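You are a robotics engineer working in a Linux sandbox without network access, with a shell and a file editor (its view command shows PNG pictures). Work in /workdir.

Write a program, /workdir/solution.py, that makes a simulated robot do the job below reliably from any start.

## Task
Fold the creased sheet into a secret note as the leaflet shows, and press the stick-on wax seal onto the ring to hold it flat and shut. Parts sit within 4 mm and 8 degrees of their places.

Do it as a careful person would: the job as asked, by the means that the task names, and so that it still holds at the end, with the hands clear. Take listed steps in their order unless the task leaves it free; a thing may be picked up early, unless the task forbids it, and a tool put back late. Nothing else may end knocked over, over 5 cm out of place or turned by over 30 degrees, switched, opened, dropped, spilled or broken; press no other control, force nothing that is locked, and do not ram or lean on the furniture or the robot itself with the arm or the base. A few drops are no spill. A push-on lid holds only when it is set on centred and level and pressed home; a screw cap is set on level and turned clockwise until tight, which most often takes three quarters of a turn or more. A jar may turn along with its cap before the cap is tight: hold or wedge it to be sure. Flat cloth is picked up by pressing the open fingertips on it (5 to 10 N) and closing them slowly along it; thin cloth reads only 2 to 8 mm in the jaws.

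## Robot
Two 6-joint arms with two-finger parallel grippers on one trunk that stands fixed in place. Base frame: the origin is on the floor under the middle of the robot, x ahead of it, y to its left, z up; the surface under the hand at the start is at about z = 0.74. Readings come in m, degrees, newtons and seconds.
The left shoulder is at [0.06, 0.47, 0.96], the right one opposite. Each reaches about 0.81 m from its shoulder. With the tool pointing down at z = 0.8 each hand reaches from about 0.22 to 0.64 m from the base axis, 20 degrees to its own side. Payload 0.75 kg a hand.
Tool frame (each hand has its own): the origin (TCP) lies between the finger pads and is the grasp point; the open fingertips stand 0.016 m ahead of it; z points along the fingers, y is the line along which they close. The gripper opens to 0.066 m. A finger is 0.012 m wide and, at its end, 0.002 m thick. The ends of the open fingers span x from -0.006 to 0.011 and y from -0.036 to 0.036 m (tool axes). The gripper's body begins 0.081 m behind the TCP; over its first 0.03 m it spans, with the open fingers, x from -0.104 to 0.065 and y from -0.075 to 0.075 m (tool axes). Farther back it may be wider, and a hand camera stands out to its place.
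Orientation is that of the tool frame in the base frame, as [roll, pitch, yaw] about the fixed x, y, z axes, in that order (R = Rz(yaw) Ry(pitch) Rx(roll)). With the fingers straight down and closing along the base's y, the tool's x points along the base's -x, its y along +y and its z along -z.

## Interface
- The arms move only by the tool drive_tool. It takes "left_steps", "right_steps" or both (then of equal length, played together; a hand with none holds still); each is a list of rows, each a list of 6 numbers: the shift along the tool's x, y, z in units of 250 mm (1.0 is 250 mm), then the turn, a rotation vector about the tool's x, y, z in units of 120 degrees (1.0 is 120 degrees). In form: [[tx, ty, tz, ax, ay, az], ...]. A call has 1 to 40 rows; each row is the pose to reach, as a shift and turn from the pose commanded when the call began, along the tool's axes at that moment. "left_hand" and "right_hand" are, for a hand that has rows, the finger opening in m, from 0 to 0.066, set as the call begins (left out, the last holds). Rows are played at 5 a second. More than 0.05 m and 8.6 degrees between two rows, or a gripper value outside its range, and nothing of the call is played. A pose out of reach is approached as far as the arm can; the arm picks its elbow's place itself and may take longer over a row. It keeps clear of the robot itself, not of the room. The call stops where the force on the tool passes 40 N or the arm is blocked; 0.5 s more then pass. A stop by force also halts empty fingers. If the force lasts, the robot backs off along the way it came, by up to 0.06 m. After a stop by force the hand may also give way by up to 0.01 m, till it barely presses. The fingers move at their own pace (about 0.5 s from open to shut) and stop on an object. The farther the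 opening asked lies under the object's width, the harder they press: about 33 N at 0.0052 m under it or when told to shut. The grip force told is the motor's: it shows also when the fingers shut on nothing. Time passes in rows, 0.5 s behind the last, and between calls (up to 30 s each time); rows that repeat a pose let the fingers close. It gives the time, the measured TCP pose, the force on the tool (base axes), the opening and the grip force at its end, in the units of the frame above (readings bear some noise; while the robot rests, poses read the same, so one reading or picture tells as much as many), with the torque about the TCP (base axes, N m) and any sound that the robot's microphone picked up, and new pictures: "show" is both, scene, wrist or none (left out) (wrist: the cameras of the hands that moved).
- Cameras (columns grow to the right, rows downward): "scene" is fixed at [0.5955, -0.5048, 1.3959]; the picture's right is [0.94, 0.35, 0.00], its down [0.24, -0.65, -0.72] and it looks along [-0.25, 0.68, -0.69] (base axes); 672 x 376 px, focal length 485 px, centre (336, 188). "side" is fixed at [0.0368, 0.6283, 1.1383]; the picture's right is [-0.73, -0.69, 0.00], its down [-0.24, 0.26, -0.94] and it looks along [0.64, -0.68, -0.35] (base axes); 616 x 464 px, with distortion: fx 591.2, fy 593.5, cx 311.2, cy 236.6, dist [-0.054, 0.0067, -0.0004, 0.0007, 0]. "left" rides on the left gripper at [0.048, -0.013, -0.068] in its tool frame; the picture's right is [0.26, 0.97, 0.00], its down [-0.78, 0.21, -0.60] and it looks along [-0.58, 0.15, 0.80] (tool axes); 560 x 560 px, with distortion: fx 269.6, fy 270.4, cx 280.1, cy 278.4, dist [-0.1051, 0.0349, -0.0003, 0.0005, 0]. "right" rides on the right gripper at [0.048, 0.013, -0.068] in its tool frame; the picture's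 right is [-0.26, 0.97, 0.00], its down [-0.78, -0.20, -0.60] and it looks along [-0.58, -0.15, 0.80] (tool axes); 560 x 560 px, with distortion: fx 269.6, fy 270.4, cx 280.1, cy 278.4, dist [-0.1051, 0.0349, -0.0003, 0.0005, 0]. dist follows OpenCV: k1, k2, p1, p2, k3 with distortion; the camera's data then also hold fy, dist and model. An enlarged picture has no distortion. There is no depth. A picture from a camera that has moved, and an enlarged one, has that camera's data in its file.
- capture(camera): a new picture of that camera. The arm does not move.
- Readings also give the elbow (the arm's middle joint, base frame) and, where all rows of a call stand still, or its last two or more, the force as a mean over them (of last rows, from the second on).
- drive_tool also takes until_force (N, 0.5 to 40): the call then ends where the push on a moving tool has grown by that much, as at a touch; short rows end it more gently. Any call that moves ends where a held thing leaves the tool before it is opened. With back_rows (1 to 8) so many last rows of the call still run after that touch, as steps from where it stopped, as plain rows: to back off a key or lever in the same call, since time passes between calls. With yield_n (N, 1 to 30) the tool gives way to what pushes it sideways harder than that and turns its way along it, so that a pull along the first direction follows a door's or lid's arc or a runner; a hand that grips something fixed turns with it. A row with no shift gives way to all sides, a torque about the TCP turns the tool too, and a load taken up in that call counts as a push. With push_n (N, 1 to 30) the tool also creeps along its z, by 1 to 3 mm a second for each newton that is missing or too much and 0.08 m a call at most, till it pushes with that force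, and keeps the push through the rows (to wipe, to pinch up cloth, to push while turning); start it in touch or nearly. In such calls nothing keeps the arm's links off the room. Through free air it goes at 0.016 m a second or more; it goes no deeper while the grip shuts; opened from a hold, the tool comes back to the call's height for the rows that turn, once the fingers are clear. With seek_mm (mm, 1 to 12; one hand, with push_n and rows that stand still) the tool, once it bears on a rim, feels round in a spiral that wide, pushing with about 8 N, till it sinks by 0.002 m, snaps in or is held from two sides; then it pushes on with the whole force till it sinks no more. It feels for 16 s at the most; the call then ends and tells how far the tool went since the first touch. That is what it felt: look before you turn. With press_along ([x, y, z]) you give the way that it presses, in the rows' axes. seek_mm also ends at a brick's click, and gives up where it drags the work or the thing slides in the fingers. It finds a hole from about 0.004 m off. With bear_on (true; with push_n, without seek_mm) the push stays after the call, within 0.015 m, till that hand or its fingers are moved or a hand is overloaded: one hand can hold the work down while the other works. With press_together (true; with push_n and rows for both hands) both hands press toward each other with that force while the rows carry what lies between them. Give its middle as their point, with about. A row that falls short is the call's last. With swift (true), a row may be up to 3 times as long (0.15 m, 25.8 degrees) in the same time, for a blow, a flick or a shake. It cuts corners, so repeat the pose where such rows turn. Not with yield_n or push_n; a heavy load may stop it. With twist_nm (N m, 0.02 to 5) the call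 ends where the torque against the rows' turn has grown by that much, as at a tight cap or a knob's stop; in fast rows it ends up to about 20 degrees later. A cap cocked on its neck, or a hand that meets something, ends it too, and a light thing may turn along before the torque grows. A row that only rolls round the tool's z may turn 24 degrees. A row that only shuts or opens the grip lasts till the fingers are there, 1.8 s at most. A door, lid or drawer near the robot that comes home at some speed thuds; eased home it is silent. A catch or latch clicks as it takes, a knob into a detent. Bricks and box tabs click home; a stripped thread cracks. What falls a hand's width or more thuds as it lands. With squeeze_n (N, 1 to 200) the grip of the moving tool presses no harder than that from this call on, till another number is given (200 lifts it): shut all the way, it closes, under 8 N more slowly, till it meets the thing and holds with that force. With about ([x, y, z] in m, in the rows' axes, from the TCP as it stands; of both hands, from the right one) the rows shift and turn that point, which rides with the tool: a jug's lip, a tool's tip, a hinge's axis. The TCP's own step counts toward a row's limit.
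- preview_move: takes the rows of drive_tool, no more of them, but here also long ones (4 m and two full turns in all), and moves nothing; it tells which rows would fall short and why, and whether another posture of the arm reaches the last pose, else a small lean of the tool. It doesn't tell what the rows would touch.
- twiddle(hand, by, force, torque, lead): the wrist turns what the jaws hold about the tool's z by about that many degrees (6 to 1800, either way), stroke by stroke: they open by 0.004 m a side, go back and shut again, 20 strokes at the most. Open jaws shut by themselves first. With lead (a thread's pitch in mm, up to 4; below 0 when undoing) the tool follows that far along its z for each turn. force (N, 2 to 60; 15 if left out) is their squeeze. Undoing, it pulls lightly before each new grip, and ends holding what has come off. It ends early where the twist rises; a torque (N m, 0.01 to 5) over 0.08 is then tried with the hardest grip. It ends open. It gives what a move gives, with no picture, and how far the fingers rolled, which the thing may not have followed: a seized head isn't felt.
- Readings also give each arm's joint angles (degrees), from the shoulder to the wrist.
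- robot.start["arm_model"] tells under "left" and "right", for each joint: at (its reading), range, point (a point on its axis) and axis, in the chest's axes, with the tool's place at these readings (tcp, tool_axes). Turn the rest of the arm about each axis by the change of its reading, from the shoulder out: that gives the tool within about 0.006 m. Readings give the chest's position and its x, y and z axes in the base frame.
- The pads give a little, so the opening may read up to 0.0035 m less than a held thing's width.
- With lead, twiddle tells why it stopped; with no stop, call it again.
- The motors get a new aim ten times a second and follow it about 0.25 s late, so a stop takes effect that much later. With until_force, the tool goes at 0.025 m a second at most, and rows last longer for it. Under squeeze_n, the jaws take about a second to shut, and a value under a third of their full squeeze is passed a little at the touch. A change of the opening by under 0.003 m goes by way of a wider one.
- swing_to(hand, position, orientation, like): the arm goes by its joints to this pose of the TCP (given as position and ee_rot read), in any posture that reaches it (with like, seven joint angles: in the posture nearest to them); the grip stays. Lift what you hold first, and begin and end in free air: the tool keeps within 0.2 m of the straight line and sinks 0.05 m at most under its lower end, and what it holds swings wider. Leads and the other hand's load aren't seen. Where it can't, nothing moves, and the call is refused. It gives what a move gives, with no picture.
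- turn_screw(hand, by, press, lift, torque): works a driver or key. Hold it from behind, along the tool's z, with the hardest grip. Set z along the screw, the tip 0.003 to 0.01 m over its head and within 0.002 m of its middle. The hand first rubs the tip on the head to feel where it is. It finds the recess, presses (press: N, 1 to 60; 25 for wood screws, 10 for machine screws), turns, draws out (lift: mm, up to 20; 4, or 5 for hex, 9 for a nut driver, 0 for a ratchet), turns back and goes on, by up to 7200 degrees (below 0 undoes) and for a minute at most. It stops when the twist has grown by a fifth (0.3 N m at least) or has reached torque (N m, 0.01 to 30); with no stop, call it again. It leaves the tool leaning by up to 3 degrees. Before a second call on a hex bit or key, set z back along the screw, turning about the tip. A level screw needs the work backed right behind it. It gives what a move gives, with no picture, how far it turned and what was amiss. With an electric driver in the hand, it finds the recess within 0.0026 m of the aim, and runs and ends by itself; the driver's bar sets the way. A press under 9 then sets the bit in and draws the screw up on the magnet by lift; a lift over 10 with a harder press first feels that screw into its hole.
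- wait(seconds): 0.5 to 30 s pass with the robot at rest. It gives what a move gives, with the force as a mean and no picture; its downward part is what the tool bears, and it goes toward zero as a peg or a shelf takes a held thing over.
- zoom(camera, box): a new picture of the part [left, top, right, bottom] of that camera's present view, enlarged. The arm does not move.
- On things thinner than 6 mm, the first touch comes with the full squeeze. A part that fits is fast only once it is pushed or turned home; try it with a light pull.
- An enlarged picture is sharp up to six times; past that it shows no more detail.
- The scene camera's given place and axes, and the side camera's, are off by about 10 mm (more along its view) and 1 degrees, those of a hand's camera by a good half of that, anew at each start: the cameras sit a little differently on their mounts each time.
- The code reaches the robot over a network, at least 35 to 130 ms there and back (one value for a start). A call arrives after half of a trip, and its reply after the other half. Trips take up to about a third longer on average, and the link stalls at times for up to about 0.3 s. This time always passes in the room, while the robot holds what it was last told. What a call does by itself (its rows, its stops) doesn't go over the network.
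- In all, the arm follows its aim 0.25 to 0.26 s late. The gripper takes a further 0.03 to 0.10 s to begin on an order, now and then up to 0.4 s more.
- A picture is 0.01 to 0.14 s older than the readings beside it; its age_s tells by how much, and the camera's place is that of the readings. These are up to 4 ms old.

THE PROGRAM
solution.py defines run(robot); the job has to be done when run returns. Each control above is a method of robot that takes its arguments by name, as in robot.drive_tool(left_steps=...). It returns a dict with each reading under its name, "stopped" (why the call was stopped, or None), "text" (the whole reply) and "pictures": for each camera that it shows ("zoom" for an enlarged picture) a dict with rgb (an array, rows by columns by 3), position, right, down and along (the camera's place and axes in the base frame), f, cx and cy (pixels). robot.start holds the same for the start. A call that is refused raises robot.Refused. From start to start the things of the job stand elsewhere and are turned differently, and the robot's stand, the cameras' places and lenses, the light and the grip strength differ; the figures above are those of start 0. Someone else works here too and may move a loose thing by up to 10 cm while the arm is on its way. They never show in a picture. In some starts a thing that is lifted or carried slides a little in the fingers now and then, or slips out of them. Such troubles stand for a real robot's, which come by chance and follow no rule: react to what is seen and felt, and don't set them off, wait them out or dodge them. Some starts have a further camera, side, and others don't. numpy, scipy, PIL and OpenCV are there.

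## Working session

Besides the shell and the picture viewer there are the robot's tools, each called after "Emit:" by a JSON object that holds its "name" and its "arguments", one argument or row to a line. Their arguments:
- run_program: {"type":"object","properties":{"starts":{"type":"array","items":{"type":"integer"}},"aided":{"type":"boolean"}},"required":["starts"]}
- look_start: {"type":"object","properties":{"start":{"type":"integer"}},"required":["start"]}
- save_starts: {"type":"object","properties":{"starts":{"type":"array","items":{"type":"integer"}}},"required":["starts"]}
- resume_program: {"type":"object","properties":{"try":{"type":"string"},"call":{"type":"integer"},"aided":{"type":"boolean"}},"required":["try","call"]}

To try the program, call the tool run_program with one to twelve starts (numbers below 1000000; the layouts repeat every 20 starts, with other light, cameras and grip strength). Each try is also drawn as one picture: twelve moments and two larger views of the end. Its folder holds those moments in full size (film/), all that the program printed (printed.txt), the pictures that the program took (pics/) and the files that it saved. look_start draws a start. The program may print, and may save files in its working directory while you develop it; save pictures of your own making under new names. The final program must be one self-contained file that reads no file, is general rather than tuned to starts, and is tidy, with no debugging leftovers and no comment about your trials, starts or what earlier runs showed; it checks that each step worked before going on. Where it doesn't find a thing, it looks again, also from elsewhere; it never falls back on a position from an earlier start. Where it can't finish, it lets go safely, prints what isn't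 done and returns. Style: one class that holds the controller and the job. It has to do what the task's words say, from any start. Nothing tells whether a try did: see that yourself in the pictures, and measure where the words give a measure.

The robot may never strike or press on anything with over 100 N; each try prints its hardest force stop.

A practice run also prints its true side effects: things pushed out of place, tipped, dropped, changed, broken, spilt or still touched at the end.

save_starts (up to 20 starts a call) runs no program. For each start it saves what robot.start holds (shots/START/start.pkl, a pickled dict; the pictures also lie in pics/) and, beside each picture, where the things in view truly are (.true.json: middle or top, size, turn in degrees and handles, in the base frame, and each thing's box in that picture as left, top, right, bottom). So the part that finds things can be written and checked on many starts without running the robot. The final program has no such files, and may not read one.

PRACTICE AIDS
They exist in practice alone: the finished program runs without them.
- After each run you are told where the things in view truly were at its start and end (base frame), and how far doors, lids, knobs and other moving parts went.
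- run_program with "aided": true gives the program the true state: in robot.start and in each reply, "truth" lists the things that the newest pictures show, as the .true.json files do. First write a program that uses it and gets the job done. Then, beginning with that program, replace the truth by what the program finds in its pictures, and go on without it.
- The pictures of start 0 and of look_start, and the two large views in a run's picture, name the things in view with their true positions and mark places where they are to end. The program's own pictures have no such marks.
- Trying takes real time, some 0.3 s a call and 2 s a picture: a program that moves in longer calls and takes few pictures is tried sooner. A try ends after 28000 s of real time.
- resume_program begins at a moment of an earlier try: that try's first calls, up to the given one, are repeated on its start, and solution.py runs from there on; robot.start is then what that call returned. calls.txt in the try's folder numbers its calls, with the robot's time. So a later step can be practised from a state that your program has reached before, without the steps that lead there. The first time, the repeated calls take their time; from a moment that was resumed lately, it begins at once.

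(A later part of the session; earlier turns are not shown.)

```bash
cd /workdir && cat p3.py
```

```text
    # ---- sight ----

    def shoot(self, hand):
        picture = dict(self.robot.capture(camera=hand)["pictures"][hand], hand=hand)
        picture["image"] = picture["rgb"].astype("f4")
        picture["joints"] = self.joints(hand, camera_pose(picture) @ np.linalg.inv(self.mount[hand]))
        return picture

    def view(self, picture):
        """The transform from the room into the frame of the picture's camera."""
        hand = picture["hand"]
        return np.linalg.inv(self.true_camera(hand, picture["joints"], self.errors[hand]))

    def place(self):
        return self.lay["now"][:3].copy()

    def angles(self):
        return self.lay["now"][3:].copy()

    def sheet(self):
        return on_table(self.place())

    def expect(self, place=None, angles=None, shift=0.004, bend=1.5 * DEG):
        """Begin a new lay of the sheet, as it may have been moved or bent: its place (x, y, turn) and fold angles."""
        values = np.r_[self.place() if place is None else place, self.angles() if angles is None else angles]
        if self.lays and not any(sighting["lay"] == len(self.lays) - 1 for sighting in self.sightings):
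            self.lays.pop()
        self.lay = {"now": values, "prior": values.copy(), "spread": np.r_[shift, shift, shift * 8, bend * np.ones(4)]}
        self.lays.append(self.lay)
        self.adjust(1)

    def sighting_miss(self, sighting, x):
        camera = self.true_camera(sighting["hand"], sighting["joints"], x[:18])
        offset = unnudge(sighting["view"] @ np.linalg.inv(on_table(x[18:21])) @ camera)
        return sighting["rows"] @ np.r_[offset, x[21:] - sighting["angles"]] + sighting["rest"]

    def unknowns(self, sighting):
        """The indices and values of the arm's errors and the sheet's lay that bear on a sighting."""
        hand, lay = sighting["hand"], sighting["lay"]
        return (np.r_[18 * HANDS.index(hand) + np.arange(18), 36 + 7 * lay + np.arange(7)],
                np.r_[self.errors[hand], self.lays[lay]["now"]])

    def adjust(self, rounds=2):
        """Fit the arms' errors and every lay of the sheet to all pictures so far."""
        parts = [self.errors[hand] for hand in HANDS] + [lay["now"] for lay in self.lays]
        prior = np.concatenate([np.zeros(36)] + [lay["prior"] for lay in self.lays])
        spread = np.concatenate([ARM_SPREAD] * 2 + [lay["spread"] for lay in self.lays])
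        for _ in range(rounds):
            x, terms = np.concatenate(parts), []
            for hand, fits in self.finger_fits.items():
                if fits:
                    at, rows, rest = min(fits, key=lambda fit: sum(np.linalg.norm(fit[0] - other[0]) for other in fits))
                    terms.append((18 * HANDS.index(hand) + np.arange(12, 18), rows @ (self.errors[hand][12:] - at) + rest, rows, 1))
            for sighting in self.sightings:
                indices, values = self.unknowns(sighting)
                fresh = "slope" not in sighting
                if fresh or np.abs(values - sighting["at"]).max() > 0.002:
                    sighting["at"], sighting["slope"] = values, slopes(lambda v: self.sighting_miss(sighting, v), values)[1]
                miss = self.sighting_miss(sighting, values)
                terms.append((indices, miss, sighting["slope"], 1 if fresh else 1 / (1 + miss @ miss / 40)))
            information, pull = np.diag(spread ** -2.0), (x - prior) / spread ** 2
            for indices, miss, slope, weight in terms:
                information[np.ix_(indices, indices)] += weight * slope.T @ slope
                pull[indices] += weight * slope.T @ miss
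            x -= np.linalg.solve(information, pull)
            for part, values in zip(parts, np.split(x, np.cumsum([len(part) for part in parts]))):
                part[:] = values
        self.covariance = np.linalg.inv(information)

    def surprise(self, sighting):
        """How badly a sighting fits the present estimate, in squared standard deviations."""
        indices, values = self.unknowns(sighting)
        miss, slope = slopes(lambda x: self.sighting_miss(sighting, x), values)
        return miss @ np.linalg.solve(np.eye(len(miss)) + slope @ self.covariance[np.ix_(indices, indices)] @ slope.T, miss)

    def fit_fingers(self, picture):
        """Find the camera's mount from the outline of the open fingers."""
        hand, image = picture["hand"], picture["image"].max(2)
        lines = finger_lines(WIDE)
        spans = [np.linspace(0.25, 0.8, 8), np.linspace(0.08, 1, 24), np.linspace(0.08, 1, 24)] * 2
        points = np.vstack([a + t[:, None] * (b - a) for (a, b), t in zip(lines, spans)])
        ways = np.vstack([[b - a] * len(t) for (a, b), t in zip(lines, spans)])
        inside = np.sign(points[:, 1:2]) * [0, WIDE / 2 + 0.003, 0]

        def edges(errors):
            view = np.linalg.inv(self.mount[hand] @ nudge(errors))
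            pixels, outward = normals(picture, apply(view, points), ways @ view[:3, :3].T)
            return pixels, outward * np.sign(((pixels - project(picture, apply(view, inside))) * outward).sum(1))[:, None]

        shifts = np.mgrid[-15:15.1:1.5, -15:15.1:1.5, -30:30.1:3].reshape(3, -1).T * 1e-3
        outward = edges(np.zeros(6))[1]
        pixels = project(picture, apply(np.linalg.inv(self.mount[hand]), points) - shifts[:, None])
        dark = cv2.GaussianBlur((image < 72).astype("f4"), (0, 0), 2)
        score = (sample(dark, pixels - 4 * outward) - sample(dark, pixels + 4 * outward)).mean(1)
        guess = np.r_[shifts[score.argmax()], 0, 0, 0]
        for reach in (10, 6, 3, 2):
            pixels, outward = edges(guess)
            found, good = find_steps(image, pixels, outward, reach, finger_to_room)
            guess, miss, slope = refine(lambda x: ((edges(x)[0] - found) * outward).sum(1)[good],
                                        guess, ARM_SPREAD[12:], reach / 3)
        if (np.abs(miss) < 0.7).sum() >= 70:
            self.finger_fits[hand].append((guess, *condense(slope, miss, reach / 3, PICTURE_SPREAD / 2)))

    def search_sheet(self, picture, angles, reach, turn_reach):
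        """The sheet's place, near the expected one, that best explains the paper and table in a picture."""
        image, view = picture["image"], self.view(picture)
        paper = cv2.GaussianBlur(is_paper(image).astype("f4") - is_table(image), (0, 0), 2)
        outline = np.vstack(panels(angles))
        hull = outline[cv2.convexHull(outline[:, :2].astype("f4"), returnPoints=False)[:, 0]]
        closed = np.vstack([hull, hull[:1]])
        run = np.r_[0, np.linalg.norm(np.diff(closed, axis=0), axis=1).cumsum()]
        rim = np.array([np.interp((np.arange(40) + 0.5) / 40 * run[-1], run, column) for column in closed.T]).T
        outward = unit(np.cross(np.roll(rim, -1, 0) - np.roll(rim, 1, 0), UP))
        place = self.place()
        for span, turn_span, step in ((reach, turn_reach, 0.012), (0.012, 6 * DEG, 0.004)):
            probes = np.vstack([rim - outward * step, rim + outward * step])
            shifts = np.array([(x, y, 0) for x, y in product(np.arange(-span, span + 1e-9, step), repeat=2)])
            best = []
            for spin in np.arange(-turn_span, turn_span + 1e-9, step * 8):
                points = apply(view @ on_table(place + UP * spin), probes) + (shifts @ view[:3, :3].T)[:, None]
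                seen = sample(paper, project(picture, points))
                score = (seen[:, :40] - seen[:, 40:]).mean(1)
                best.append((score.max(), place + shifts[score.argmax()] + UP * spin))
            place = max(best, key=lambda entry: entry[0])[1]
        return place

    def fit_sheet(self, picture, place, angles):
        """Fit the camera's pose and the fold angles to the sheet's outline; counts its points that match and that don't."""
        image, view = picture["image"], self.view(picture) @ on_table(place)
        spread, guess = np.r_[[0.015] * 3, [3 * DEG] * 3, np.sqrt(np.diag(self.covariance)[-4:]) + DEG], np.zeros(10)

        def shapes(x):
            moved = np.linalg.inv(nudge(x[:6])) @ view
            return [apply(moved, shape) for shape in panels(angles + x[6:])]

        def residuals(x):
            return ((project(picture, EDGE_POINTS[good] @ np.vstack(shapes(x))) - found[good]) * outward[good]).sum(1)

        for reach in (14, 8, 4, 3):
            outlines = shapes(guess)
            points, ways = EDGE_POINTS @ np.vstack(outlines), EDGE_WAYS @ np.vstack(outlines)
            pixels, outward = normals(picture, points, ways)
            beside = np.array([0.0015, 0.018])[:, None, None] * unit(np.cross(points, ways))
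            side = covered(outlines, unit(points) + beside).any(0) * 1 - covered(outlines, unit(points) - beside).any(0)
            outward = outward * side[:, None]
            found, good = find_steps(image, pixels, outward, reach, paper_to_table)
            shown = (side != 0) & (points[:, 2] > 0.03) & (np.abs(pixels - np.array(image.shape[1::-1]) / 2) < 270).all(1)
            good &= shown
            inner, outer = sample(image, pixels - 4 * outward), sample(image, pixels + 4 * outward)
            blank = shown & (is_table(inner) | (inner.min(1) > 90)) & (np.abs(outer / (inner + 1) - 1).max(1) < 0.12)
            if good.sum() < 25:
                return {"view": view, "angles": angles, "matched": 0, "missed": blank.sum()}
            guess, miss, _ = refine(residuals, guess, spread, reach / 5)
        view, angles = np.linalg.inv(nudge(guess[:6])) @ view, angles + guess[6:]
        miss, slope = slopes(residuals, np.zeros(10))
        rows, rest = condense(slope / np.hypot(0.6, miss)[:, None], miss, 0.6, np.r_[PICTURE_SPREAD, 0.1 * DEG + np.abs(angles) / 200])
        matched = np.zeros(len(good), bool)
        matched[good] = np.abs(miss) < 1
        return {"hand": picture["hand"], "joints": picture["joints"], "view": view, "angles": angles, "rows": rows,
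                "rest": rest, "place": place_of(np.linalg.inv(self.view(picture)) @ view), "matched": matched.sum(),
                "missed": (~matched & (good | blank)).sum()}

    def discord(self, picture, fit):
        """The number of pixels that show table where a fit has the sheet, or paper where it has the table."""
        if "rays" not in picture:
            rows, columns = np.indices(picture["image"].shape[:2])[:, ::2, ::2]
            picture["rays"], image = rays(picture, np.dstack([columns, rows])), picture["image"][rows, columns]
            camera = np.linalg.inv(self.view(picture))
            ways = picture["rays"] @ camera[:3, :3].T
            ground = camera[:3, 3] + ways * (TABLE - camera[2, 3]) / np.minimum(ways[..., 2:], -0.01)
            inside = np.all([ways[..., 2] < -0.2, ground[..., 0] > self.near, ground[..., 1] < self.left, self.clearance(ground) > 0], 0)
            dark = cv2.connectedComponents((image.max(-1) < 72).astype("u1"))[1]
            fingers = np.isin(dark, dark[-1]) & (dark > 0)
            picture["table"], picture["paper"] = is_table(image), (greenness(image) < 0.1) & inside & ~fingers
        sheet = covered([apply(fit["view"], shape) for shape in panels(fit["angles"])], picture["rays"])
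        return 4 * np.where(sheet, picture["table"], picture["paper"]).sum()

    def try_lays(self, pictures, reach=0, turn_reach=0):
        """Fits of the sheet to all the pictures, with their scores, the best first; a doubted fold may have any angle."""
        guesses, trials = [self.angles()], []
        if self.doubted is not None:
            guesses += [np.where(np.arange(4) == self.doubted, angle * DEG, np.minimum(guesses[0], PRESSED_ANGLES))
                        for angle in range(15, 176, 16)]
        for angles in guesses:
            place = self.search_sheet(pictures[0], angles, reach, turn_reach) if reach else self.place()
            for flip in (0, np.pi) if turn_reach > 1 else (0,):
                fits = [self.fit_sheet(picture, place + UP * flip, angles) for picture in pictures]
                cost = sum(fit["missed"] + self.discord(picture, fit) / 20 for picture, fit in zip(pictures, fits))
                found = np.array([fit["angles"] for fit in fits])
                hidden = self.doubted in (LEFT_CORNER, RIGHT_CORNER) and abs(np.median(found[:, self.doubted]) - 89 * DEG) > 81 * DEG
                cost += np.ptp(found, axis=0).max() / (2 * DEG) + 3 * bool(trials) + 40 * hidden
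                trials.append((cost, flip, fits))
        return sorted(trials, key=lambda trial: trial[0])

    def recognise(self, pictures):
        """Sightings of the sheet that agree in all the pictures, searched ever farther off."""
        searches = ((0, 0), (0.048, 18 * DEG), (0.144, 48 * DEG), (0.204, np.pi / 2))
        for search in searches if self.sightings else searches[-1:]:
            (cost, flip, fits), *rivals = self.try_lays(pictures, *search)
            clear = all(rival > cost + 10 for rival, other, _ in rivals if other != flip)
            if clear and all(fit["matched"] > max(50, 4 * fit["missed"]) for fit in fits):
                return fits
        return []

    def take_in(self, picture, sighting):
        """Add a sighting to the estimate; True if it shows that the sheet has been moved."""
        sighting["lay"] = len(self.lays) - 1
        moved = not self.sightings or self.surprise(sighting) > 60
        if moved:
            self.expect(sighting["place"], sighting["angles"], 0.05, 3 * DEG)
            sighting["lay"] = len(self.lays) - 1
        self.sightings.append(sighting)
        self.adjust(3)
        self.chart(picture)
        return moved

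    def chart(self, picture):
        """Note where the table is bare, and from that its near and left edges and the leaflet's foot (x and slant)."""
        points = apply(self.view(picture), CHART)
        pixels = project(picture, points)
        colour = sample(picture["image"], pixels)
        outlines = [apply(self.view(picture) @ self.sheet(), shape * (1.07, 1.12, 1)) for shape in panels(self.angles())]
        shown = (unit(points)[..., 2] > 0.6) & ~covered(outlines, points)
        bare = is_table(colour)
        self.free += 0.5 * (shown & (bare | (colour.max(-1) > 90))) * (2 * bare - 1 - self.free)
        table, xs, ys = self.free > 0.1, CHART[0, :, 0], CHART[:, 0, 1]
        self.near, self.left = xs[np.argmax(table.sum(0) >= 5)], ys[::-1][np.argmax(table.sum(1)[::-1] >= 12)]
        rows = np.flatnonzero(ys < 0.145)
        gain = np.select([table, self.free < -0.1], [1, -3], 0.05).cumsum(1)
        lines = np.array(list(product(xs[xs > 0.47], np.arange(-0.36, 0.361, 0.02))))
        columns = np.searchsorted(xs[:-1], lines[:, :1] + lines[:, 1:] * ys[rows])
        self.far = lines[gain[rows, columns].sum(1).argmax()] - (0.004, 0)

    def look(self, hand, centre, heading, lean=0, back=0, distance=0.15):
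        """A picture of a spot on the table, leaning less where room is short; the azimuths count from the shoulder's."""
        centre, targets = np.r_[centre[:2], TABLE], []
        home = azimuth(self.shoulder(hand) - centre)
        for share in (1, 0.85, 0.7, 0.5, 0):
            rotation = attitude(home + SIDE[hand] * heading * DEG, share * lean * DEG, home + SIDE[hand] * back * DEG)
            target = pose(rotation, centre - rotation @ [0.02, 0, distance])
            target[2, 3] = max(target[2, 3], TABLE + 0.12)
            while np.linalg.norm(apply(target, (0, 0, -WRIST_BEHIND)) - self.shoulder(hand)) > 0.55:
                target[:3, 3] += 0.005 * bearing(home)
            targets.append(target)
        self.travel(hand, max(targets, key=lambda target: min(self.room(hand, target[None], WIDE), ENOUGH)))
        return self.shoot(hand)

    def locate(self):
        """Find the sheet with the left hand's camera, from other viewpoints too if need be; look aslant at a doubted fold."""
        self.park("right")
        views = [(self.place(), 30, 10, 30, 0.2), (WORK_AREA_MIDDLE, 15, 0, 0, 0.25), ((0.36, 0.03), 60, 0, 0, 0.25),
                 ((0.38, 0.24), -30, 0, 0, 0.25), ((0.46, 0.1), -100, 0, 0, 0.25)]
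        for view in views if self.sightings else views[1:]:
            pictures = [self.look("left", *view)]
            if not self.finger_fits["left"]:
                self.fit_fingers(pictures[0])
                self.adjust()
            sightings = self.recognise(pictures)
            if sightings and self.doubted is not None:
                place = sightings[0]["place"]
                side = np.clip(wrap(place[2] + np.pi / 2 - azimuth(self.shoulder("left") - place)) / DEG, -50, -20)
                pictures += [self.look("left", place, side + swing, 46, side + swing, 0.16) for swing in VIEW_SWINGS[self.doubted]]
                sightings = self.recognise(pictures)
            for picture, sighting in zip(pictures, sightings):
                self.take_in(picture, sighting)
            if sightings:
                self.doubted = None
                return
        raise RuntimeError("the sheet was not found")

    def calibrate(self, hand):
        """Look at the sheet from several postures, to learn where this arm truly goes."""
        self.park(OTHER[hand])
        views, seen = [(110, 25, 50), (50, 0, 0), (20, 35, -45), (-40, 20, -50), (-110, 30, -30), (-20, 15, 40)], 0
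        for view in views * 3:
            picture = self.look(hand, self.place(), *view)
            if len(self.finger_fits[hand]) < 5:
                self.fit_fingers(picture)
                self.adjust(1)
            for sighting in self.recognise([picture]):
                seen += not self.take_in(picture, sighting)
            if seen == len(views):
                break
        if seen < 4:
            raise RuntimeError(f"the {hand} camera does not see the sheet")
        self.calibrated.add(hand)

    def confirm(self, picture):
        """See in a picture that the sheet still lies where it was; gives the picture."""
        planned = self.place()
        sighting = self.fit_sheet(picture, planned, self.angles())
        if sighting["matched"] > max(40, 5 * sighting["missed"]):
            self.take_in(picture, sighting)
        moved = self.place() - planned
        if sighting["missed"] > max(20, sighting["matched"] / 2) or np.hypot(*moved[:2]) + 0.1 * abs(wrap(moved[2])) > 0.015:
            raise RuntimeError("the sheet has been moved")
        return picture

    def see_star(self, picture, height):
        """The seal's star as if it lay level at a height: its middle, the bearing of a point, its size against the true one."""
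        red, green, blue = picture["image"].transpose(2, 0, 1)
        hue = (green - blue) / np.maximum(red - blue, 1)
        yellow = ((red > 1.1 * blue + 15) & (hue > 0.44) & (hue < 1.15)).astype("u1")
        wax = (red > 1.08 * green + 10) & (hue < 0.35)
        view, stars, (count, labels, sizes, pixels) = self.view(picture), [], cv2.connectedComponentsWithStats(yellow)
        camera = np.linalg.inv(view)
        grid = np.add.outer(*np.arange(-0.022, 0.0221, 0.0004) * [[1], [1j]])
        for label in range(1, count):
            way = camera[:3, :3] @ rays(picture, pixels[label])
            middle = camera[:3, 3] + way * (height - camera[2, 3]) / min(way[2], -0.01)
            if sizes[label, 4] < 30 or way[2] > -0.3 or self.before_leaflet(middle) < 0:
                continue
            masks = np.dstack([labels == label, wax]).astype("f4")
            star, rim = sample(masks, project(picture, apply(view, middle + np.dstack([grid.real, grid.imag, 0 * grid.real])))).T
            star, rim = star.T + 1e-9, rim.T
            centre, scale = (star * grid).sum() / star.sum(), np.sqrt(star.sum() * 0.0004 ** 2 / STAR_AREA)
            spokes = grid - centre
            points = (star * spokes ** 5 / (abs(spokes) ** 3 + 1e-12)).sum() / (star * abs(spokes) ** 2).sum()
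            if 0.6 < scale < 1.25 and abs(points) > 0.3 and rim[abs(abs(spokes) - 0.017 * scale) < 0.002].mean() > 0.8:
                stars.append((abs(points), middle + (centre.real, centre.imag, 0), np.angle(points) / 5, scale))
        return max(stars, key=lambda star: star[0])[1:] if stars else None

    def see_seal(self, picture):
        """Note the frame of the seal's underside, on its holder or lower down; False if the picture doesn't show it."""
        star, camera = self.see_star(picture, HOLDER_TOP + SEAL_THICKNESS), np.linalg.inv(self.view(picture))[:3, 3]
        on_holder = star is not None and camera[2] - (camera[2] - star[0][2]) / star[2] > TABLE + 0.028
        if not on_holder:
            star = self.see_star(picture, TABLE + SEAL_THICKNESS + 0.001)
            if star is None:
                return False
        backs = star[1] + np.arange(5) * 72 * DEG
        if on_holder:
            probes = np.array([(x, y, -SEAL_THICKNESS) for x in (0.03, 0.04, 0.05, 0.06) for y in np.linspace(-0.03, 0.03, 7)]
                              + [(0.075, y, -SEAL_THICKNESS) for y in np.linspace(-0.03, 0.03, 14)])
            colours = [sample(picture["image"], project(picture, apply(self.view(picture) @ pose(turn(UP * back), star[0]), probes)))
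                       for back in backs]
            bare = is_table(np.array(colours))
            back = backs[np.argmax(bare[:, 28:].mean(1) - 2 * bare[:, :28].mean(1))]
            self.holder = star[0] + HOLDER_BEHIND * bearing(back)
        else:
            back = backs[np.argmax(np.cos(backs - (0 if self.seal is None else azimuth(self.seal[:3, 1]))))]
        self.seal = pose(turn(UP * (back - np.pi / 2)), star[0] - UP * SEAL_THICKNESS)
        return True

    def find_seal(self):
        """Look for the seal with the right hand's camera: where it was last, then over the table."""
        spots = [(0.41, -0.15), (0.34, -0.03), (0.3, -0.22), (0.5, -0.2), (0.47, -0.04), (0.38, -0.3)]
        for spot in spots if self.seal is None else [self.seal[:2, 3], *spots]:
            if self.see_seal(self.look("right", spot, -50, distance=0.19)):
                return
        raise RuntimeError("the seal was not found")

    def see_ring(self, picture):
        """Note the middle of the ring that is printed on the closed note, in the sheet's frame; False if too little shows."""
        ways, offsets = bearing(np.arange(90) * 4 * DEG), np.arange(-0.009, 0.009, 0.0003)
        centre, view = RING, self.view(picture) @ self.sheet()
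        for scale in (0.002, 0.0007):
            colours = sample(picture["image"], project(picture, apply(view, centre + (RING_RADIUS + offsets)[:, None] * ways[:, None])))
            red = colours[..., 0]
            paper = np.where(red < 1.4 * colours[..., 1], red, 0)
            paper = np.minimum(paper[:, :-10], paper[:, 10:])
            dip = (paper - red[:, 5:-5]) / (paper + 20)
            good, found = dip.max(1) > 0.15, offsets[5 + dip.argmax(1)]
            shift, miss, _ = refine(lambda x: (ways[:, :2] @ x - found)[good], np.zeros(2), (0.01, 0.01), scale, 6)
            centre = centre + (*shift, 0)
        if (np.abs(miss) < 0.0007).sum() < 22:
            return False
        self.ring = centre
        return True
```

```bash
cd /workdir && cat p4.py
```

```text
    # ---- planning ----

    def before_leaflet(self, points):
        return 0.9 * (self.far[0] + self.far[1] * points[..., 1] + LEAFLET_SLOPE * (points[..., 2] - TABLE) - points[..., 0])

    def clearance(self, points):
        """How far points are from the leaflet, the robot's trunk, the things at the table's side and the seal's holder."""
        x, y, z = np.moveaxis(points, -1, 0)
        distances = [self.before_leaflet(points),
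                     outside(np.minimum(x - TRUNK_FRONT, y - WORK_AREA_RIGHT), z - TRUNK_TOP) - self.trunk_margin]
        if self.holder is not None:
            distances.append(outside(np.hypot(x - self.holder[0], y - self.holder[1]) - HOLDER_RADIUS, z - self.holder[2]))
        return np.minimum.reduce(distances)

    def room(self, hand, tools, opening):
        """The least room that a hand has through series of poses, from the things around it and its joints' limits."""
        joints, (centres, radii) = self.rough_joints(hand, tools), hand_balls(tools, opening)
        slack = np.minimum(joints - SAFE_JOINTS[0], SAFE_JOINTS[1] - joints).min((-1, -2))
        flips = (np.abs(np.diff(joints, axis=-2)) > 2).any((-1, -2))
        return np.minimum(0.1 * slack, (self.clearance(centres) - radii).min((-1, -2))) - flips

    def sheet_room(self, places, angles):
        """How much room the sheet has at places, from the things around it and from the table's edge."""
        frames = on_table(places)
        rim, feet = (points @ np.swapaxes(frames[..., :3, :3], -1, -2) + frames[..., None, :3, 3]
                     for points in (EDGE_POINTS[::3] @ np.vstack(panels(angles)), panels(angles)[-1]))
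        inside = np.minimum(feet[..., 0] - self.near, self.left - feet[..., 1])
        return np.minimum(self.clearance(rim).min(-1) + 0.004, inside.min(-1) + 0.02)

    def stands(self, step):
        return step < SEAL and self.angles()[step] > 65 * DEG

    def plan(self, step, places):
        """For each place of the sheet, the room there is for a step; for the first, the best hold and moves."""
        worker, holds = WORKER[step], hold_options(step)
        angles = np.where(np.arange(4) < step, np.maximum(self.angles(), HELD_ANGLES), self.angles())
        phases = list(zip(seal_options() if step == SEAL else (lift_options(step, angles), press_options(step, angles)), (WIDE, 0)))
        sheets = on_table(places)[:, None, None]
        margins = np.minimum(self.room(OTHER[worker], sheets @ holds, 0), self.sheet_room(places, angles)[:, None])
        moves = []
        for options, opening in phases[1:] if self.stands(step) else phases:
            gaps = np.array([hand_gap(options, opening, hold, 0) for hold in holds[:, 1]])
            rooms = np.array([self.room(worker, sheet @ options, opening) for sheet in sheets])
            merits = np.minimum(np.minimum(rooms[:, None], gaps), AMPLE) - np.linspace(0, 0.004, len(options))
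            margins = np.minimum(margins, merits.max(-1))
            moves.append(options[merits[0].argmax(-1)])
        best = np.argmax(margins[0] - np.linspace(0, 0.002, len(holds)))
        return margins.max(-1), (holds[best], *(move[best] for move in moves))

    def best_place(self, step, leeway):
        """Where the sheet should lie for a step, its hem toward the left; None if it may stay."""
        here, choices = self.place(), []
        askew = abs(wrap(here[2]))
        spins = [(0, 0.004)] if step < SEAL and askew > 4 * DEG else []
        if step > FLAP or askew < 12 * DEG:
            margin = self.plan(step, [here])[0][0] + leeway
            if margin > ENOUGH:
                return None
            choices, spins = [(margin, None)], [(here[2], 0.002)] + spins
        for spin, cost in spins:
            places = stations(spin)
            margins = self.plan(step, places)[0]
            best = np.argmax(margins - 0.02 * np.linalg.norm((places - here)[:, :2], axis=1))
            choices.append((min(margins[best], ENOUGH + 0.002) - cost, places[best]))
        return max(choices, key=lambda choice: choice[0])[1]

    def free_room(self, hand, tools, opening):
        """The room of a hand that moves the sheet on its own."""
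        gap = hand_gap(tools, opening, parked(OTHER[hand]), WIDE)
        return np.minimum(self.room(hand, tools, opening), gap) - self.loaded(hand)

    def plan_carry(self, hand, fold, poses, start, goal):
        """The ways on which a pinched sheet can go from a place toward a goal and be let go, each with its least room."""
        way, least = [start], self.free_room(hand, on_table(start) @ poses[:4], WIDE)
        angles = np.maximum(self.angles(), CARRIED_ANGLES * (np.arange(4) == fold))
        for ideal in np.linspace(start, goal, int(abs(goal[2] - start[2]) / (12 * DEG)) + 2)[1:]:
            if least < TIGHT:
                return
            places = np.vstack([ideal, way[-1] * (1, 1, 0) + UP * ideal[2], stations(ideal[2])[::4]])
            tools = on_table(places)[:, None] @ poses[2:]
            tools[:, 0] = on_table(way[-1]) @ poses[3]
            passing = np.minimum(self.free_room(hand, tools[:, :2], WIDE), np.minimum(self.sheet_room(places, angles), AMPLE))
            ending = np.minimum(self.free_room(hand, tools, WIDE), passing)
            detour = sum(np.linalg.norm((places - other)[:, :2], axis=1) for other in (ideal, ideal, way[-1]))
            best = np.argmax(passing + np.clip(ending, -ENOUGH, ENOUGH) / 2 - 0.04 * detour)
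            way, least = way + [places[best]], min(least, passing[best])
            yield way, min(least, ending[best])

    def plan_turn(self, goal, leeway):
        """The best pinch to turn the sheet toward a goal, from where it lies or from a better place: hand, fold, poses, way."""
        here, plans = self.place(), []
        spin, places = wrap(goal[2] - here[2]), np.vstack([here, stations(here[2])])
        distances, fitting = np.linalg.norm(places - here, axis=1), np.minimum(self.sheet_room(places, self.angles()), AMPLE)
        for rank, ((fold, poses), hand) in enumerate(product(pinch_options(self.angles()), HANDS)):
            margins = np.minimum(self.free_room(hand, on_table(places)[:, None] @ poses[:4], WIDE), fitting)
            better = np.argmax(margins - 0.03 * distances)
            for start, whole in product({0, better * (distances[better] > 0.012)}, (spin, spin - np.sign(spin) * 2 * np.pi)):
                ways = self.plan_carry(hand, fold, poses, places[start], np.r_[goal[:2], here[2] + whole])
                for way, least in ways if abs(whole) < 3.9 else ():
                    left = abs(wrap(goal[2] - way[-1][2]))
                    cost = 0.004 * (left + (left > DEG)) + (0.003 + leeway) * (start > 0) + 3e-5 * rank
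                    if least > TIGHT and left < max(abs(spin) - 25 * DEG, DEG):
                        plans.append((min(least, 0.012) - cost, hand, fold, poses, way))
        if not plans:
            raise RuntimeError("there is no room to turn the sheet")
        return max(plans, key=lambda plan: plan[0])[1:]

    # ---- moving the sheet ----

    def approach(self, hand, poses, opening):
        """Go to the first of some poses in the sheet's frame, look once more, and give them in the room's frame."""
        self.travel(hand, self.sheet() @ poses[0], opening)
        self.confirm(self.shoot(hand))
        return self.sheet() @ poses

    def drag(self, goal):
        """Slide the sheet toward a place under one shut fingertip."""
        sheet, shift = self.sheet(), np.r_[(goal - self.place())[:2], 0]
        shift *= min(1, 0.12 / np.linalg.norm(shift))
        options = []
        for x, lean, hand, heading in product((0, -0.04, 0.04), (10, 20, 32), HANDS, (0, -60, 60)):
            home = azimuth(self.shoulder(hand) - sheet[:3, 3])
            contact = touch(apply(sheet, (x, 0.005, 0)), attitude(home + heading * DEG, lean * DEG, home))
            poses = np.array([lifted(contact, 0.05), contact, shifted(contact, 1.08 * shift)])
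            options.append((min(self.free_room(hand, poses, 0), ENOUGH) - 1e-4 * len(options), hand, poses))
        _, hand, poses = max(options, key=lambda option: option[0])
        self.park(OTHER[hand])
        _, contact, end = self.approach(hand, np.linalg.inv(sheet) @ poses, 0)
        self.bear(hand, contact, DRAG_FORCE)
        self.glide(hand, [end], 0.004, DRAG_FORCE)
        self.rise(hand, 0.03)
        self.expect(self.place() + shift, shift=0.01)

    def turn_sheet(self, goal, leeway):
        """Pinch the sheet by hem or flap and carry it round toward a place; or first drag it to where that can be done."""
        hand, fold, poses, way = self.plan_turn(goal, leeway)
        if np.any(way[0] != self.place()):
            return self.drag(way[0])
        self.park(OTHER[hand])
        _, start, grasp, carry = self.approach(hand, poses[:4], WIDE)
        self.glide(hand, [start])
        self.settle(hand, start)
        self.glide(hand, [grasp], 0.005)
        self.doubted, end = fold, on_table(way[-1]) @ poses
        try:
            self.grip(hand, 0)
            self.glide(hand, [carry], 0.006)
            self.glide(hand, [*on_table(way[1:]) @ poses[3], end[4]])
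        finally:
            self.opening[hand] = WIDE
        self.grip(hand, WIDE)
        self.glide(hand, end[5:])
        self.expect(way[-1], np.maximum(self.angles(), PINCHED_ANGLES * (np.arange(4) == fold)), 0.02, 5 * DEG)

    def bring(self, step):
        """Move the sheet till there is room for a step, and hold it down there; gives the working hand's moves."""
        for count in range(8):
            goal = self.best_place(step, 0.001 * count)
            if goal is None:
                break
            self.turn_sheet(goal, 0.001 * count) if abs(wrap(goal[2] - self.place()[2])) > DEG else self.drag(goal)
            self.locate()
        margins, (hold, *moves) = self.plan(step, [self.place()])
        if margins[0] < TIGHT:
            raise RuntimeError("there is no room for both hands")
        self.park(WORKER[step])
        self.bear(OTHER[WORKER[step]], self.approach(OTHER[WORKER[step]], hold, 0)[1], HOLD_FORCE)
        self.expect(shift=0.002, bend=5 * DEG)
        return moves

    # ---- the job ----

    def prepare(self):
        """Learn the arms' errors, and where the seal's holder stands."""
        for hand in HANDS:
            if hand not in self.calibrated:
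                self.calibrate(hand)
        self.park("left")
        self.find_seal()
        return True

    def lift(self, hand, poses):
        """Lead a panel over its crease with one open finger, and come back the same way so as not to hook it."""
        self.glide(hand, [poses[1]])
        self.settle(hand, poses[1])
        self.glide(hand, poses[2:9], 0.006)
        self.glide(hand, poses[[7, 6, 5, 9]], 0.012)

    def press(self, hand, poses):
        """Push a standing panel down, and press on three spots along its crease."""
        self.glide(hand, poses[1:7], 0.008)
        for spot in (poses[7], poses[7:9].mean(0), poses[8]):
            self.bear(hand, spot, PRESS_FORCE, 8)
            self.glide(hand, [lifted(spot, 0.007)])
        self.glide(hand, [poses[9]], 0.012)

    def fold(self, step):
        """Do what a fold needs next, to lift the panel or to press it; True if it is folded already."""
        if self.angles()[step] > FOLDED_ANGLES[step]:
            return True
        hand, moves = WORKER[step], self.bring(step)
        work, opening, angles = (self.press, 0, PRESSED_ANGLES) if len(moves) == 1 else (self.lift, WIDE, 90 * DEG)
        poses = self.approach(hand, moves[0], opening)
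        self.doubted = step
        work(hand, poses)
        self.expect(angles=np.where(np.arange(4) == step, angles, self.angles()), bend=4 * DEG)
        self.park(hand)
        return False

    def pick_seal(self):
        """Take the seal by its rim, looking at it again on the way down."""
        grasps = np.array([seal_grasp(lean * DEG) for lean in (0, 12, 24)])
        joints = self.rough_joints("right", lifted(self.seal, 0.09) @ grasps)
        self.grasp = grasps[np.argmax(np.minimum(joints[:, 2], SAFE_JOINTS[0, 2]))]
        self.travel("right", lifted(self.seal @ self.grasp, 0.09), SEAL_OPENING)
        for height in (0.035, 0.012, 0.01):
            if not self.see_seal(self.shoot("right")):
                raise RuntimeError("the seal has been moved")
            self.glide("right", [lifted(self.seal @ self.grasp, height)])
        self.settle("right", lifted(self.seal @ self.grasp, 0.01))
        self.glide("right", [self.seal @ self.grasp], 0.004)
        self.settle("right", self.seal @ self.grasp, 0.0008)
        self.grip("right", 0)
        self.glide("right", [lifted(self.seal @ self.grasp, 0.018)], 0.004)
        if not self.loaded("right"):
            raise RuntimeError("the seal is not in the hand")

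    def setting(self, height):
        """The tool's pose that holds the seal so high over the ring; a hair toward the hem, it rests flat on that."""
        return self.sheet() @ shifted(self.grasp, self.ring + (0, 0.0008, height))

    def check_grasp(self):
        """See in one picture where the ring is and how the seal sits in the fingers."""
        picture, tool = self.confirm(self.shoot("right")), self.true_pose("right")
        held = tool @ np.linalg.inv(self.grasp)
        star = self.see_star(picture, held[2, 3] + SEAL_THICKNESS)
        if star is None or not self.loaded("right"):
            raise RuntimeError("the seal is not in the hand")
        self.see_ring(picture)
        self.seal = pose(turn(UP * wrap(5 * (star[1] - azimuth(held[:3, 1]))) / 5) @ held[:3, :3], (*star[0][:2], held[2, 3]))
        self.grasp = np.linalg.inv(self.seal) @ tool

    def set_seal(self):
        """Carry the seal low to the ring, lower it step by step, and let go once it is seen to sit there."""
        height = (self.true_pose("right") - self.setting(0))[2, 3]
        if height > 0.1:
            self.travel("right", self.setting(0.06), 0)
        else:
            self.glide("right", [self.setting(max(height, 0.03))])
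        self.glide("right", [self.setting(0.03)], 0.008)
        self.check_grasp()
        for _ in range(3):
            self.glide("right", [self.setting(0.007)], 0.005)
            self.check_grasp()
            for height in (0.004, 0.002, 0.001):
                self.settle("right", self.setting(height), 0.0006)
            self.push("right", self.setting(0), HOLD_FORCE / 2)
            self.check_grasp()
            if self.seal_miss() < SEAL_TOLERANCE / 2:
                break
        self.grip("right", SEAL_OPENING)
        self.rise("right", 0.03)

    def seal_miss(self):
        return np.linalg.norm((self.seal[:3, 3] - apply(self.sheet(), self.ring))[:2])

    def look_at_ring(self):
        """Note where the ring is; True if the seal is seen on it."""
        for height in (0.12, 0.15, 0.1):
            picture = self.confirm(self.look("right", apply(self.sheet(), RING), -20, 15, 0, height))
            if self.see_ring(picture):
                return self.see_seal(picture) and self.seal_miss() < SEAL_TOLERANCE
        raise RuntimeError("the ring was not found")

    def seal_note(self):
        """Hold the hem down, stick the seal on the ring and press it, unless that is done already; True in that case."""
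        if self.pressed and self.angles()[HEM] > 175 * DEG:
            self.park("left")
            if self.look_at_ring():
                return True
            self.park("right")
        _, presses = self.bring(SEAL)
        self.doubted, self.pressed = HEM, False
        self.expect(angles=np.full(4, 179 * DEG), shift=0.002)
        if not self.loaded("right") and not self.look_at_ring():
            self.find_seal()
            self.pick_seal()
        if self.loaded("right"):
            self.set_seal()
        presses = shifted(self.sheet(), np.r_[(self.seal[:3, 3] - apply(self.sheet(), RING))[:2], 0]) @ presses
        self.glide("right", [presses[0]])
        self.grip("right", 0)
        for spot in presses[1:]:
            self.bear("right", spot, SEAL_FORCE, 8)
            self.glide("right", [lifted(spot, 0.007)])
        self.pressed = True
        self.park("right")
        return False

    def stand_back(self):
        for hand in sorted(HANDS, key=lambda hand: self.aim.get(hand) is not None):
            self.park(hand)

    def persist(self, action, *arguments):
        """Act and look again till the action finds its work done; after trouble, both hands first stand back."""
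        trouble = None
        for attempt in range(10):
            try:
                if trouble or not self.sightings:
                    self.stand_back()
                if attempt or not self.sightings:
                    self.locate()
                trouble = None
                if action(*arguments):
                    return
            except (RuntimeError, self.robot.Refused) as error:
                trouble = error
        raise RuntimeError(trouble or "it does not stay in place")

    def leave(self):
        """Put the seal back if it is still in the hand, and clear both hands."""
        self.stand_back()
        if self.loaded("right"):
            self.travel("right", lifted(self.seal @ self.grasp, 0.03), 0)
            self.bear("right", self.seal @ self.grasp, 2)
            self.grip("right", SEAL_OPENING)
            self.park("right")

    def run(self):
        step = FLAP
        try:
            self.persist(self.prepare)
            for step in STEPS:
                self.persist(self.seal_note) if step == SEAL else self.persist(self.fold, step)
        except RuntimeError as trouble:
            print(f"Not done: {', '.join(STEP_NAMES[step:])} ({trouble}).")
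        try:
            self.leave()
        except (RuntimeError, self.robot.Refused) as trouble:
            print(f"The hands may not be clear ({trouble}).")


def run(robot):
    NoteFolder(robot).run()
```

```bash
cd /workdir && cat dev.py sm.sh lg.sh mk.sh b.sh; ls
```

```text
# ======== dev ========
import pickle,time,builtins,traceback
np.set_printoptions(precision=1,suppress=True,linewidth=170)
_log=open('log.txt','w')
def print(*a): builtins.print(*a,file=_log,flush=True)
NAMES=('front flap','left corner','right corner','hem')
def logged(name,show=lambda s,a,r:'',state=False):
    def method(s,*a,**k):
        try: r=getattr(NoteFolder,name)(s,*a,**k)
        except Exception as e:
            if not getattr(e,'told',0): print('!! t%.0f'%s.reading['t'],name,repr(e)[:200],s.tr(),[l for l in s.reading.get('text','').split('\n') if 'reach' in l or 'stop' in l]); e.told=1
            raise
        text=show(s,a,r)
        if text is not None: print('t%.0f'%s.reading['t'],name,text,s.tr() if state else '')
        return r
    return method
def mm(p): return np.array(p)*[1e3,1e3,1/DEG]
class Dev(NoteFolder):
    def __init__(s,robot,real=None):
        if real is None: return NoteFolder.__init__(s,robot)
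        class R: start=robot
        NoteFolder.__init__(s,R); s.robot=real; s.reading=real.start
    def truth(s): return {t['name']:t for t in (s.reading.get('truth') or [])}
    def tr(s):
        T=s.truth(); o='| T '+' '.join('%.0f'%abs(T['creased sheet '+n]['now']) if 'creased sheet '+n in T else '-' for n in NAMES)
        t=T.get('creased sheet')
        if t: o+=' (%.0f %.0f %.0f)'%(t['centre'][0]*1e3,t['centre'][1]*1e3,t['yaw'])
        return o
    def ts(s):
        t=s.truth().get('stick-on wax seal'); return '| TS %s %s %s'%(t['centre'],t['yaw'],t['tilt']) if t else ''
    def est(s): return 'E %s %s'%((s.angles()/DEG).round(),mm(s.place()).round())
    def cnt(s): return '%d/%d'%(s.lastfit['matched'],s.lastfit['missed'])
    def fit_sheet(s,*a):
        s.lastfit=NoteFolder.fit_sheet(s,*a); return s.lastfit
    def recognise(s,*a):
        if len(a[0])>1 or not s.sightings: s.rec=[{k:v for k,v in p.items() if k!='image'} for p in a[0]]; s.save('rec_%.0f'%s.reading['t']); del s.rec
        r=NoteFolder.recognise(s,*a)
        if r: s.lastfit=r[-1]
        if len(r)>1: print('  views',[('%d/%d'%(g['matched'],g['missed']),(g['angles']/DEG).round().tolist()) for g in r])
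        elif r: pass
        else: print('  not recognised',s.cnt())
        return r
    def take_in(s,p,g):
        g['lay']=len(s.lays)-1; x=s.surprise(g) if s.sightings else 0
        s.sur=x; r=NoteFolder.take_in(s,p,g)
        if r and x: print('  new lay, surprise %.0f'%x,s.cnt(),s.est(),s.tr())
        return r
    def locate(s):
        logged('locate',lambda s,a,r:s.cnt()+' '+s.est(),True)(s)
    def confirm(s,p):
        h=p['hand']; a=s.true_pose(h)[:3,3]-s.sheet()[:3,3]; s.sur=-1
        try: return logged('confirm',lambda s,a,r:None)(s,p)
        finally: print('  confirm',h,s.cnt(),'sur %.0f'%s.sur,'d',(s.true_pose(h)[:3,3]-s.sheet()[:3,3]-a)*1e3)
    calibrate=logged('calibrate',lambda s,a,r:'%s n%d fingers %d far %s near/left %s %s'%(a[0],len(s.sightings),len(s.finger_fits[a[0]]),np.array(s.far)*1e3,np.array([s.near,s.left])*1e3,s.est()),True)
    find_seal=logged('find_seal',lambda s,a,r:'%s z%.0f holder %s %s'%(mm(place_of(s.seal)),s.seal[2,3]*1e3,s.holder is not None and s.holder[:2]*1e3,s.ts()))
    drag=logged('drag',lambda s,a,r:mm(a[0]),True)
    turn_sheet=logged('turn_sheet',lambda s,a,r:'%s -> %s fold %s'%(mm(a[0]),mm(s.place()),s.doubted),True)
    plan_turn=logged('plan_turn',lambda s,a,r:'%s fold %d skew %.0f %s -> %s'%(r[0],r[1],r[2][2][0,2]*60,mm(r[3][0]),mm(r[3][-1])))
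    bring=logged('bring',lambda s,a,r:'%d margin %.1f'%(a[0],1e3*s.plan(a[0],[s.place()])[0][0]),True)
    pick_seal=logged('pick_seal',lambda s,a,r:'%s w %.4f %s'%(mm(place_of(s.seal)),s.reading['right_gripper_width'],s.ts()))
    set_seal=logged('set_seal',lambda s,a,r:'ring %s grasp %s %s'%(s.ring*1e3,mm(place_of(s.grasp)),s.ts()),True)
    check_grasp=logged('check_grasp',lambda s,a,r:'miss %s ring %s z %.1f'%((s.seal[:3,3]-apply(s.sheet(),s.ring))*1e3,s.ring[:2]*1e3,s.seal[2,3]*1e3))
    for _n in ('travel','settle','bear','glide','park','prepare'): locals()[_n]=logged(_n,lambda s,a,r:None)
    def fold(s,step):
        if s.angles()[step]<=FOLDED_ANGLES[step]: s.mark('f%d'%step)
        return logged('fold',lambda s,a,r:None if r else a[0],True)(s,step)
    def seal_note(s):
        s.mark('seal'); return logged('seal_note',lambda s,a,r:'%s miss %.1f %s'%(r,s.seal_miss()*1e3,s.ts()),True)(s)
    def save(s,name): pickle.dump({k:v for k,v in s.__dict__.items() if k not in('robot','reading') and not callable(v)},open(name+'.pkl','wb'))
    def load(s,path): s.__dict__.update(pickle.load(open(path,'rb')))
    def mark(s,name):
        name+='_%.0f'%s.reading['t']; s.save(name); builtins.print('MARK',name,s.reading['t'],file=open('marks.txt','a'))
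def snap(f,*cams):
    for c in cams: f.robot.capture(camera=c)
def resume(robot,start,path):
    f=Dev(pickle.load(open(f'/workdir/shots/{start}/start.pkl','rb')),robot); f.load('/workdir/runs/'+path); f.ring=RING if f.ring is None else f.ring; print('resumed',f.est(),f.tr()); return f
def run(robot):
    t=time.time()
    try: f=Dev(robot); f.run(); print('END t%.0f'%f.reading['t'],f.tr(),f.ts(),'real %.0f'%(time.time()-t))
    except Exception: print(traceback.format_exc()[-900:]); raise

def which(robot,run):
    import glob
    for m in glob.glob('/workdir/runs/%s_*/marks.txt'%run):
        for l in open(m):
            if abs(float(l.split()[2])-robot.start['t'])<0.06:
                k=m.split('/')[-2]; return resume(robot,int(k[9:])%20,k+'/'+l.split()[1]+'.pkl')
    raise Exception('no mark at %s'%robot.start['t'])
def trace(f):
    def settle(h,t,*a):
        NoteFolder.settle(f,h,t,*a); print('   settle',h,(f.true_pose(h)-t)[:3,3]*1e3)
    def push(h,t,*a):
        NoteFolder.push(f,h,t,*a); print('   push',h,(f.true_pose(h)-t)[:3,3]*1e3,f.reading[h+'_contact_force'])
    f.settle=settle; f.push=push
#!/bin/bash
# short summary of the latest run (or run $1)
n=${1:-$(ls -d runs/* | tail -1 | cut -c6-8)}; for d in runs/${n}_*; do echo "== $d"; grep -v "  confirm\|views\| locate\|calibrate\|find_seal\|bring" $d/log.txt | cut -c1-${2:-150}; done
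#!/bin/bash
n=$(ls -d runs/* | tail -1 | cut -c6-8); for d in runs/${n}_*; do echo "== $d"; cat $d/log.txt | tail -${1:-100} | cut -c1-${2:-190}; done
#!/bin/bash
# marks -> call numbers of run $1 (default latest), optional grep $2
n=${1:-$(ls -d runs/* | tail -1 | cut -c6-8)}; for d in runs/${n}_*; do echo -n "$d: "; grep MARK $d/marks.txt | grep "${2:-.}" | while read a b t; do echo -n "$b="; awk -v t=$t '$2<=t+0.051{n=$1} END{printf "%s ", n}' $d/calls.txt; done; echo; done
#!/bin/bash
cat p1.py p2.py p3.py p4.py > core.py
cat core.py dev.py $1 > solution.py; python3 -m py_compile solution.py
__pycache__
b.sh
core.py
dev.py
ex1.py
ex2.py
ex3.py
ex4.py
ex5.py
ex6.py
ex7.py
ex8.py
exlib.py
last.sh
lg.sh
mk.sh
mock.py
mont.py
off.py
old
p1.py
p2.py
p3.py
p4.py
pics
plt.py
psim.py
runs
shots
sm.sh
solution.py
start0
t1.py
t10.py
t11.py
t12.py
t13.py
t14.py
t15.py
t16.py
t17.py
t18.py
t19.py
t2.py
t20.py
t21.py
t22.py
t23.py
t24.py
t25.py
t26.py
t27.py
t28.py
t29.py
t3.py
t30.py
t31.py
t4.py
t5.py
t6.py
t7.py
t8.py
t9.py
top.py
```

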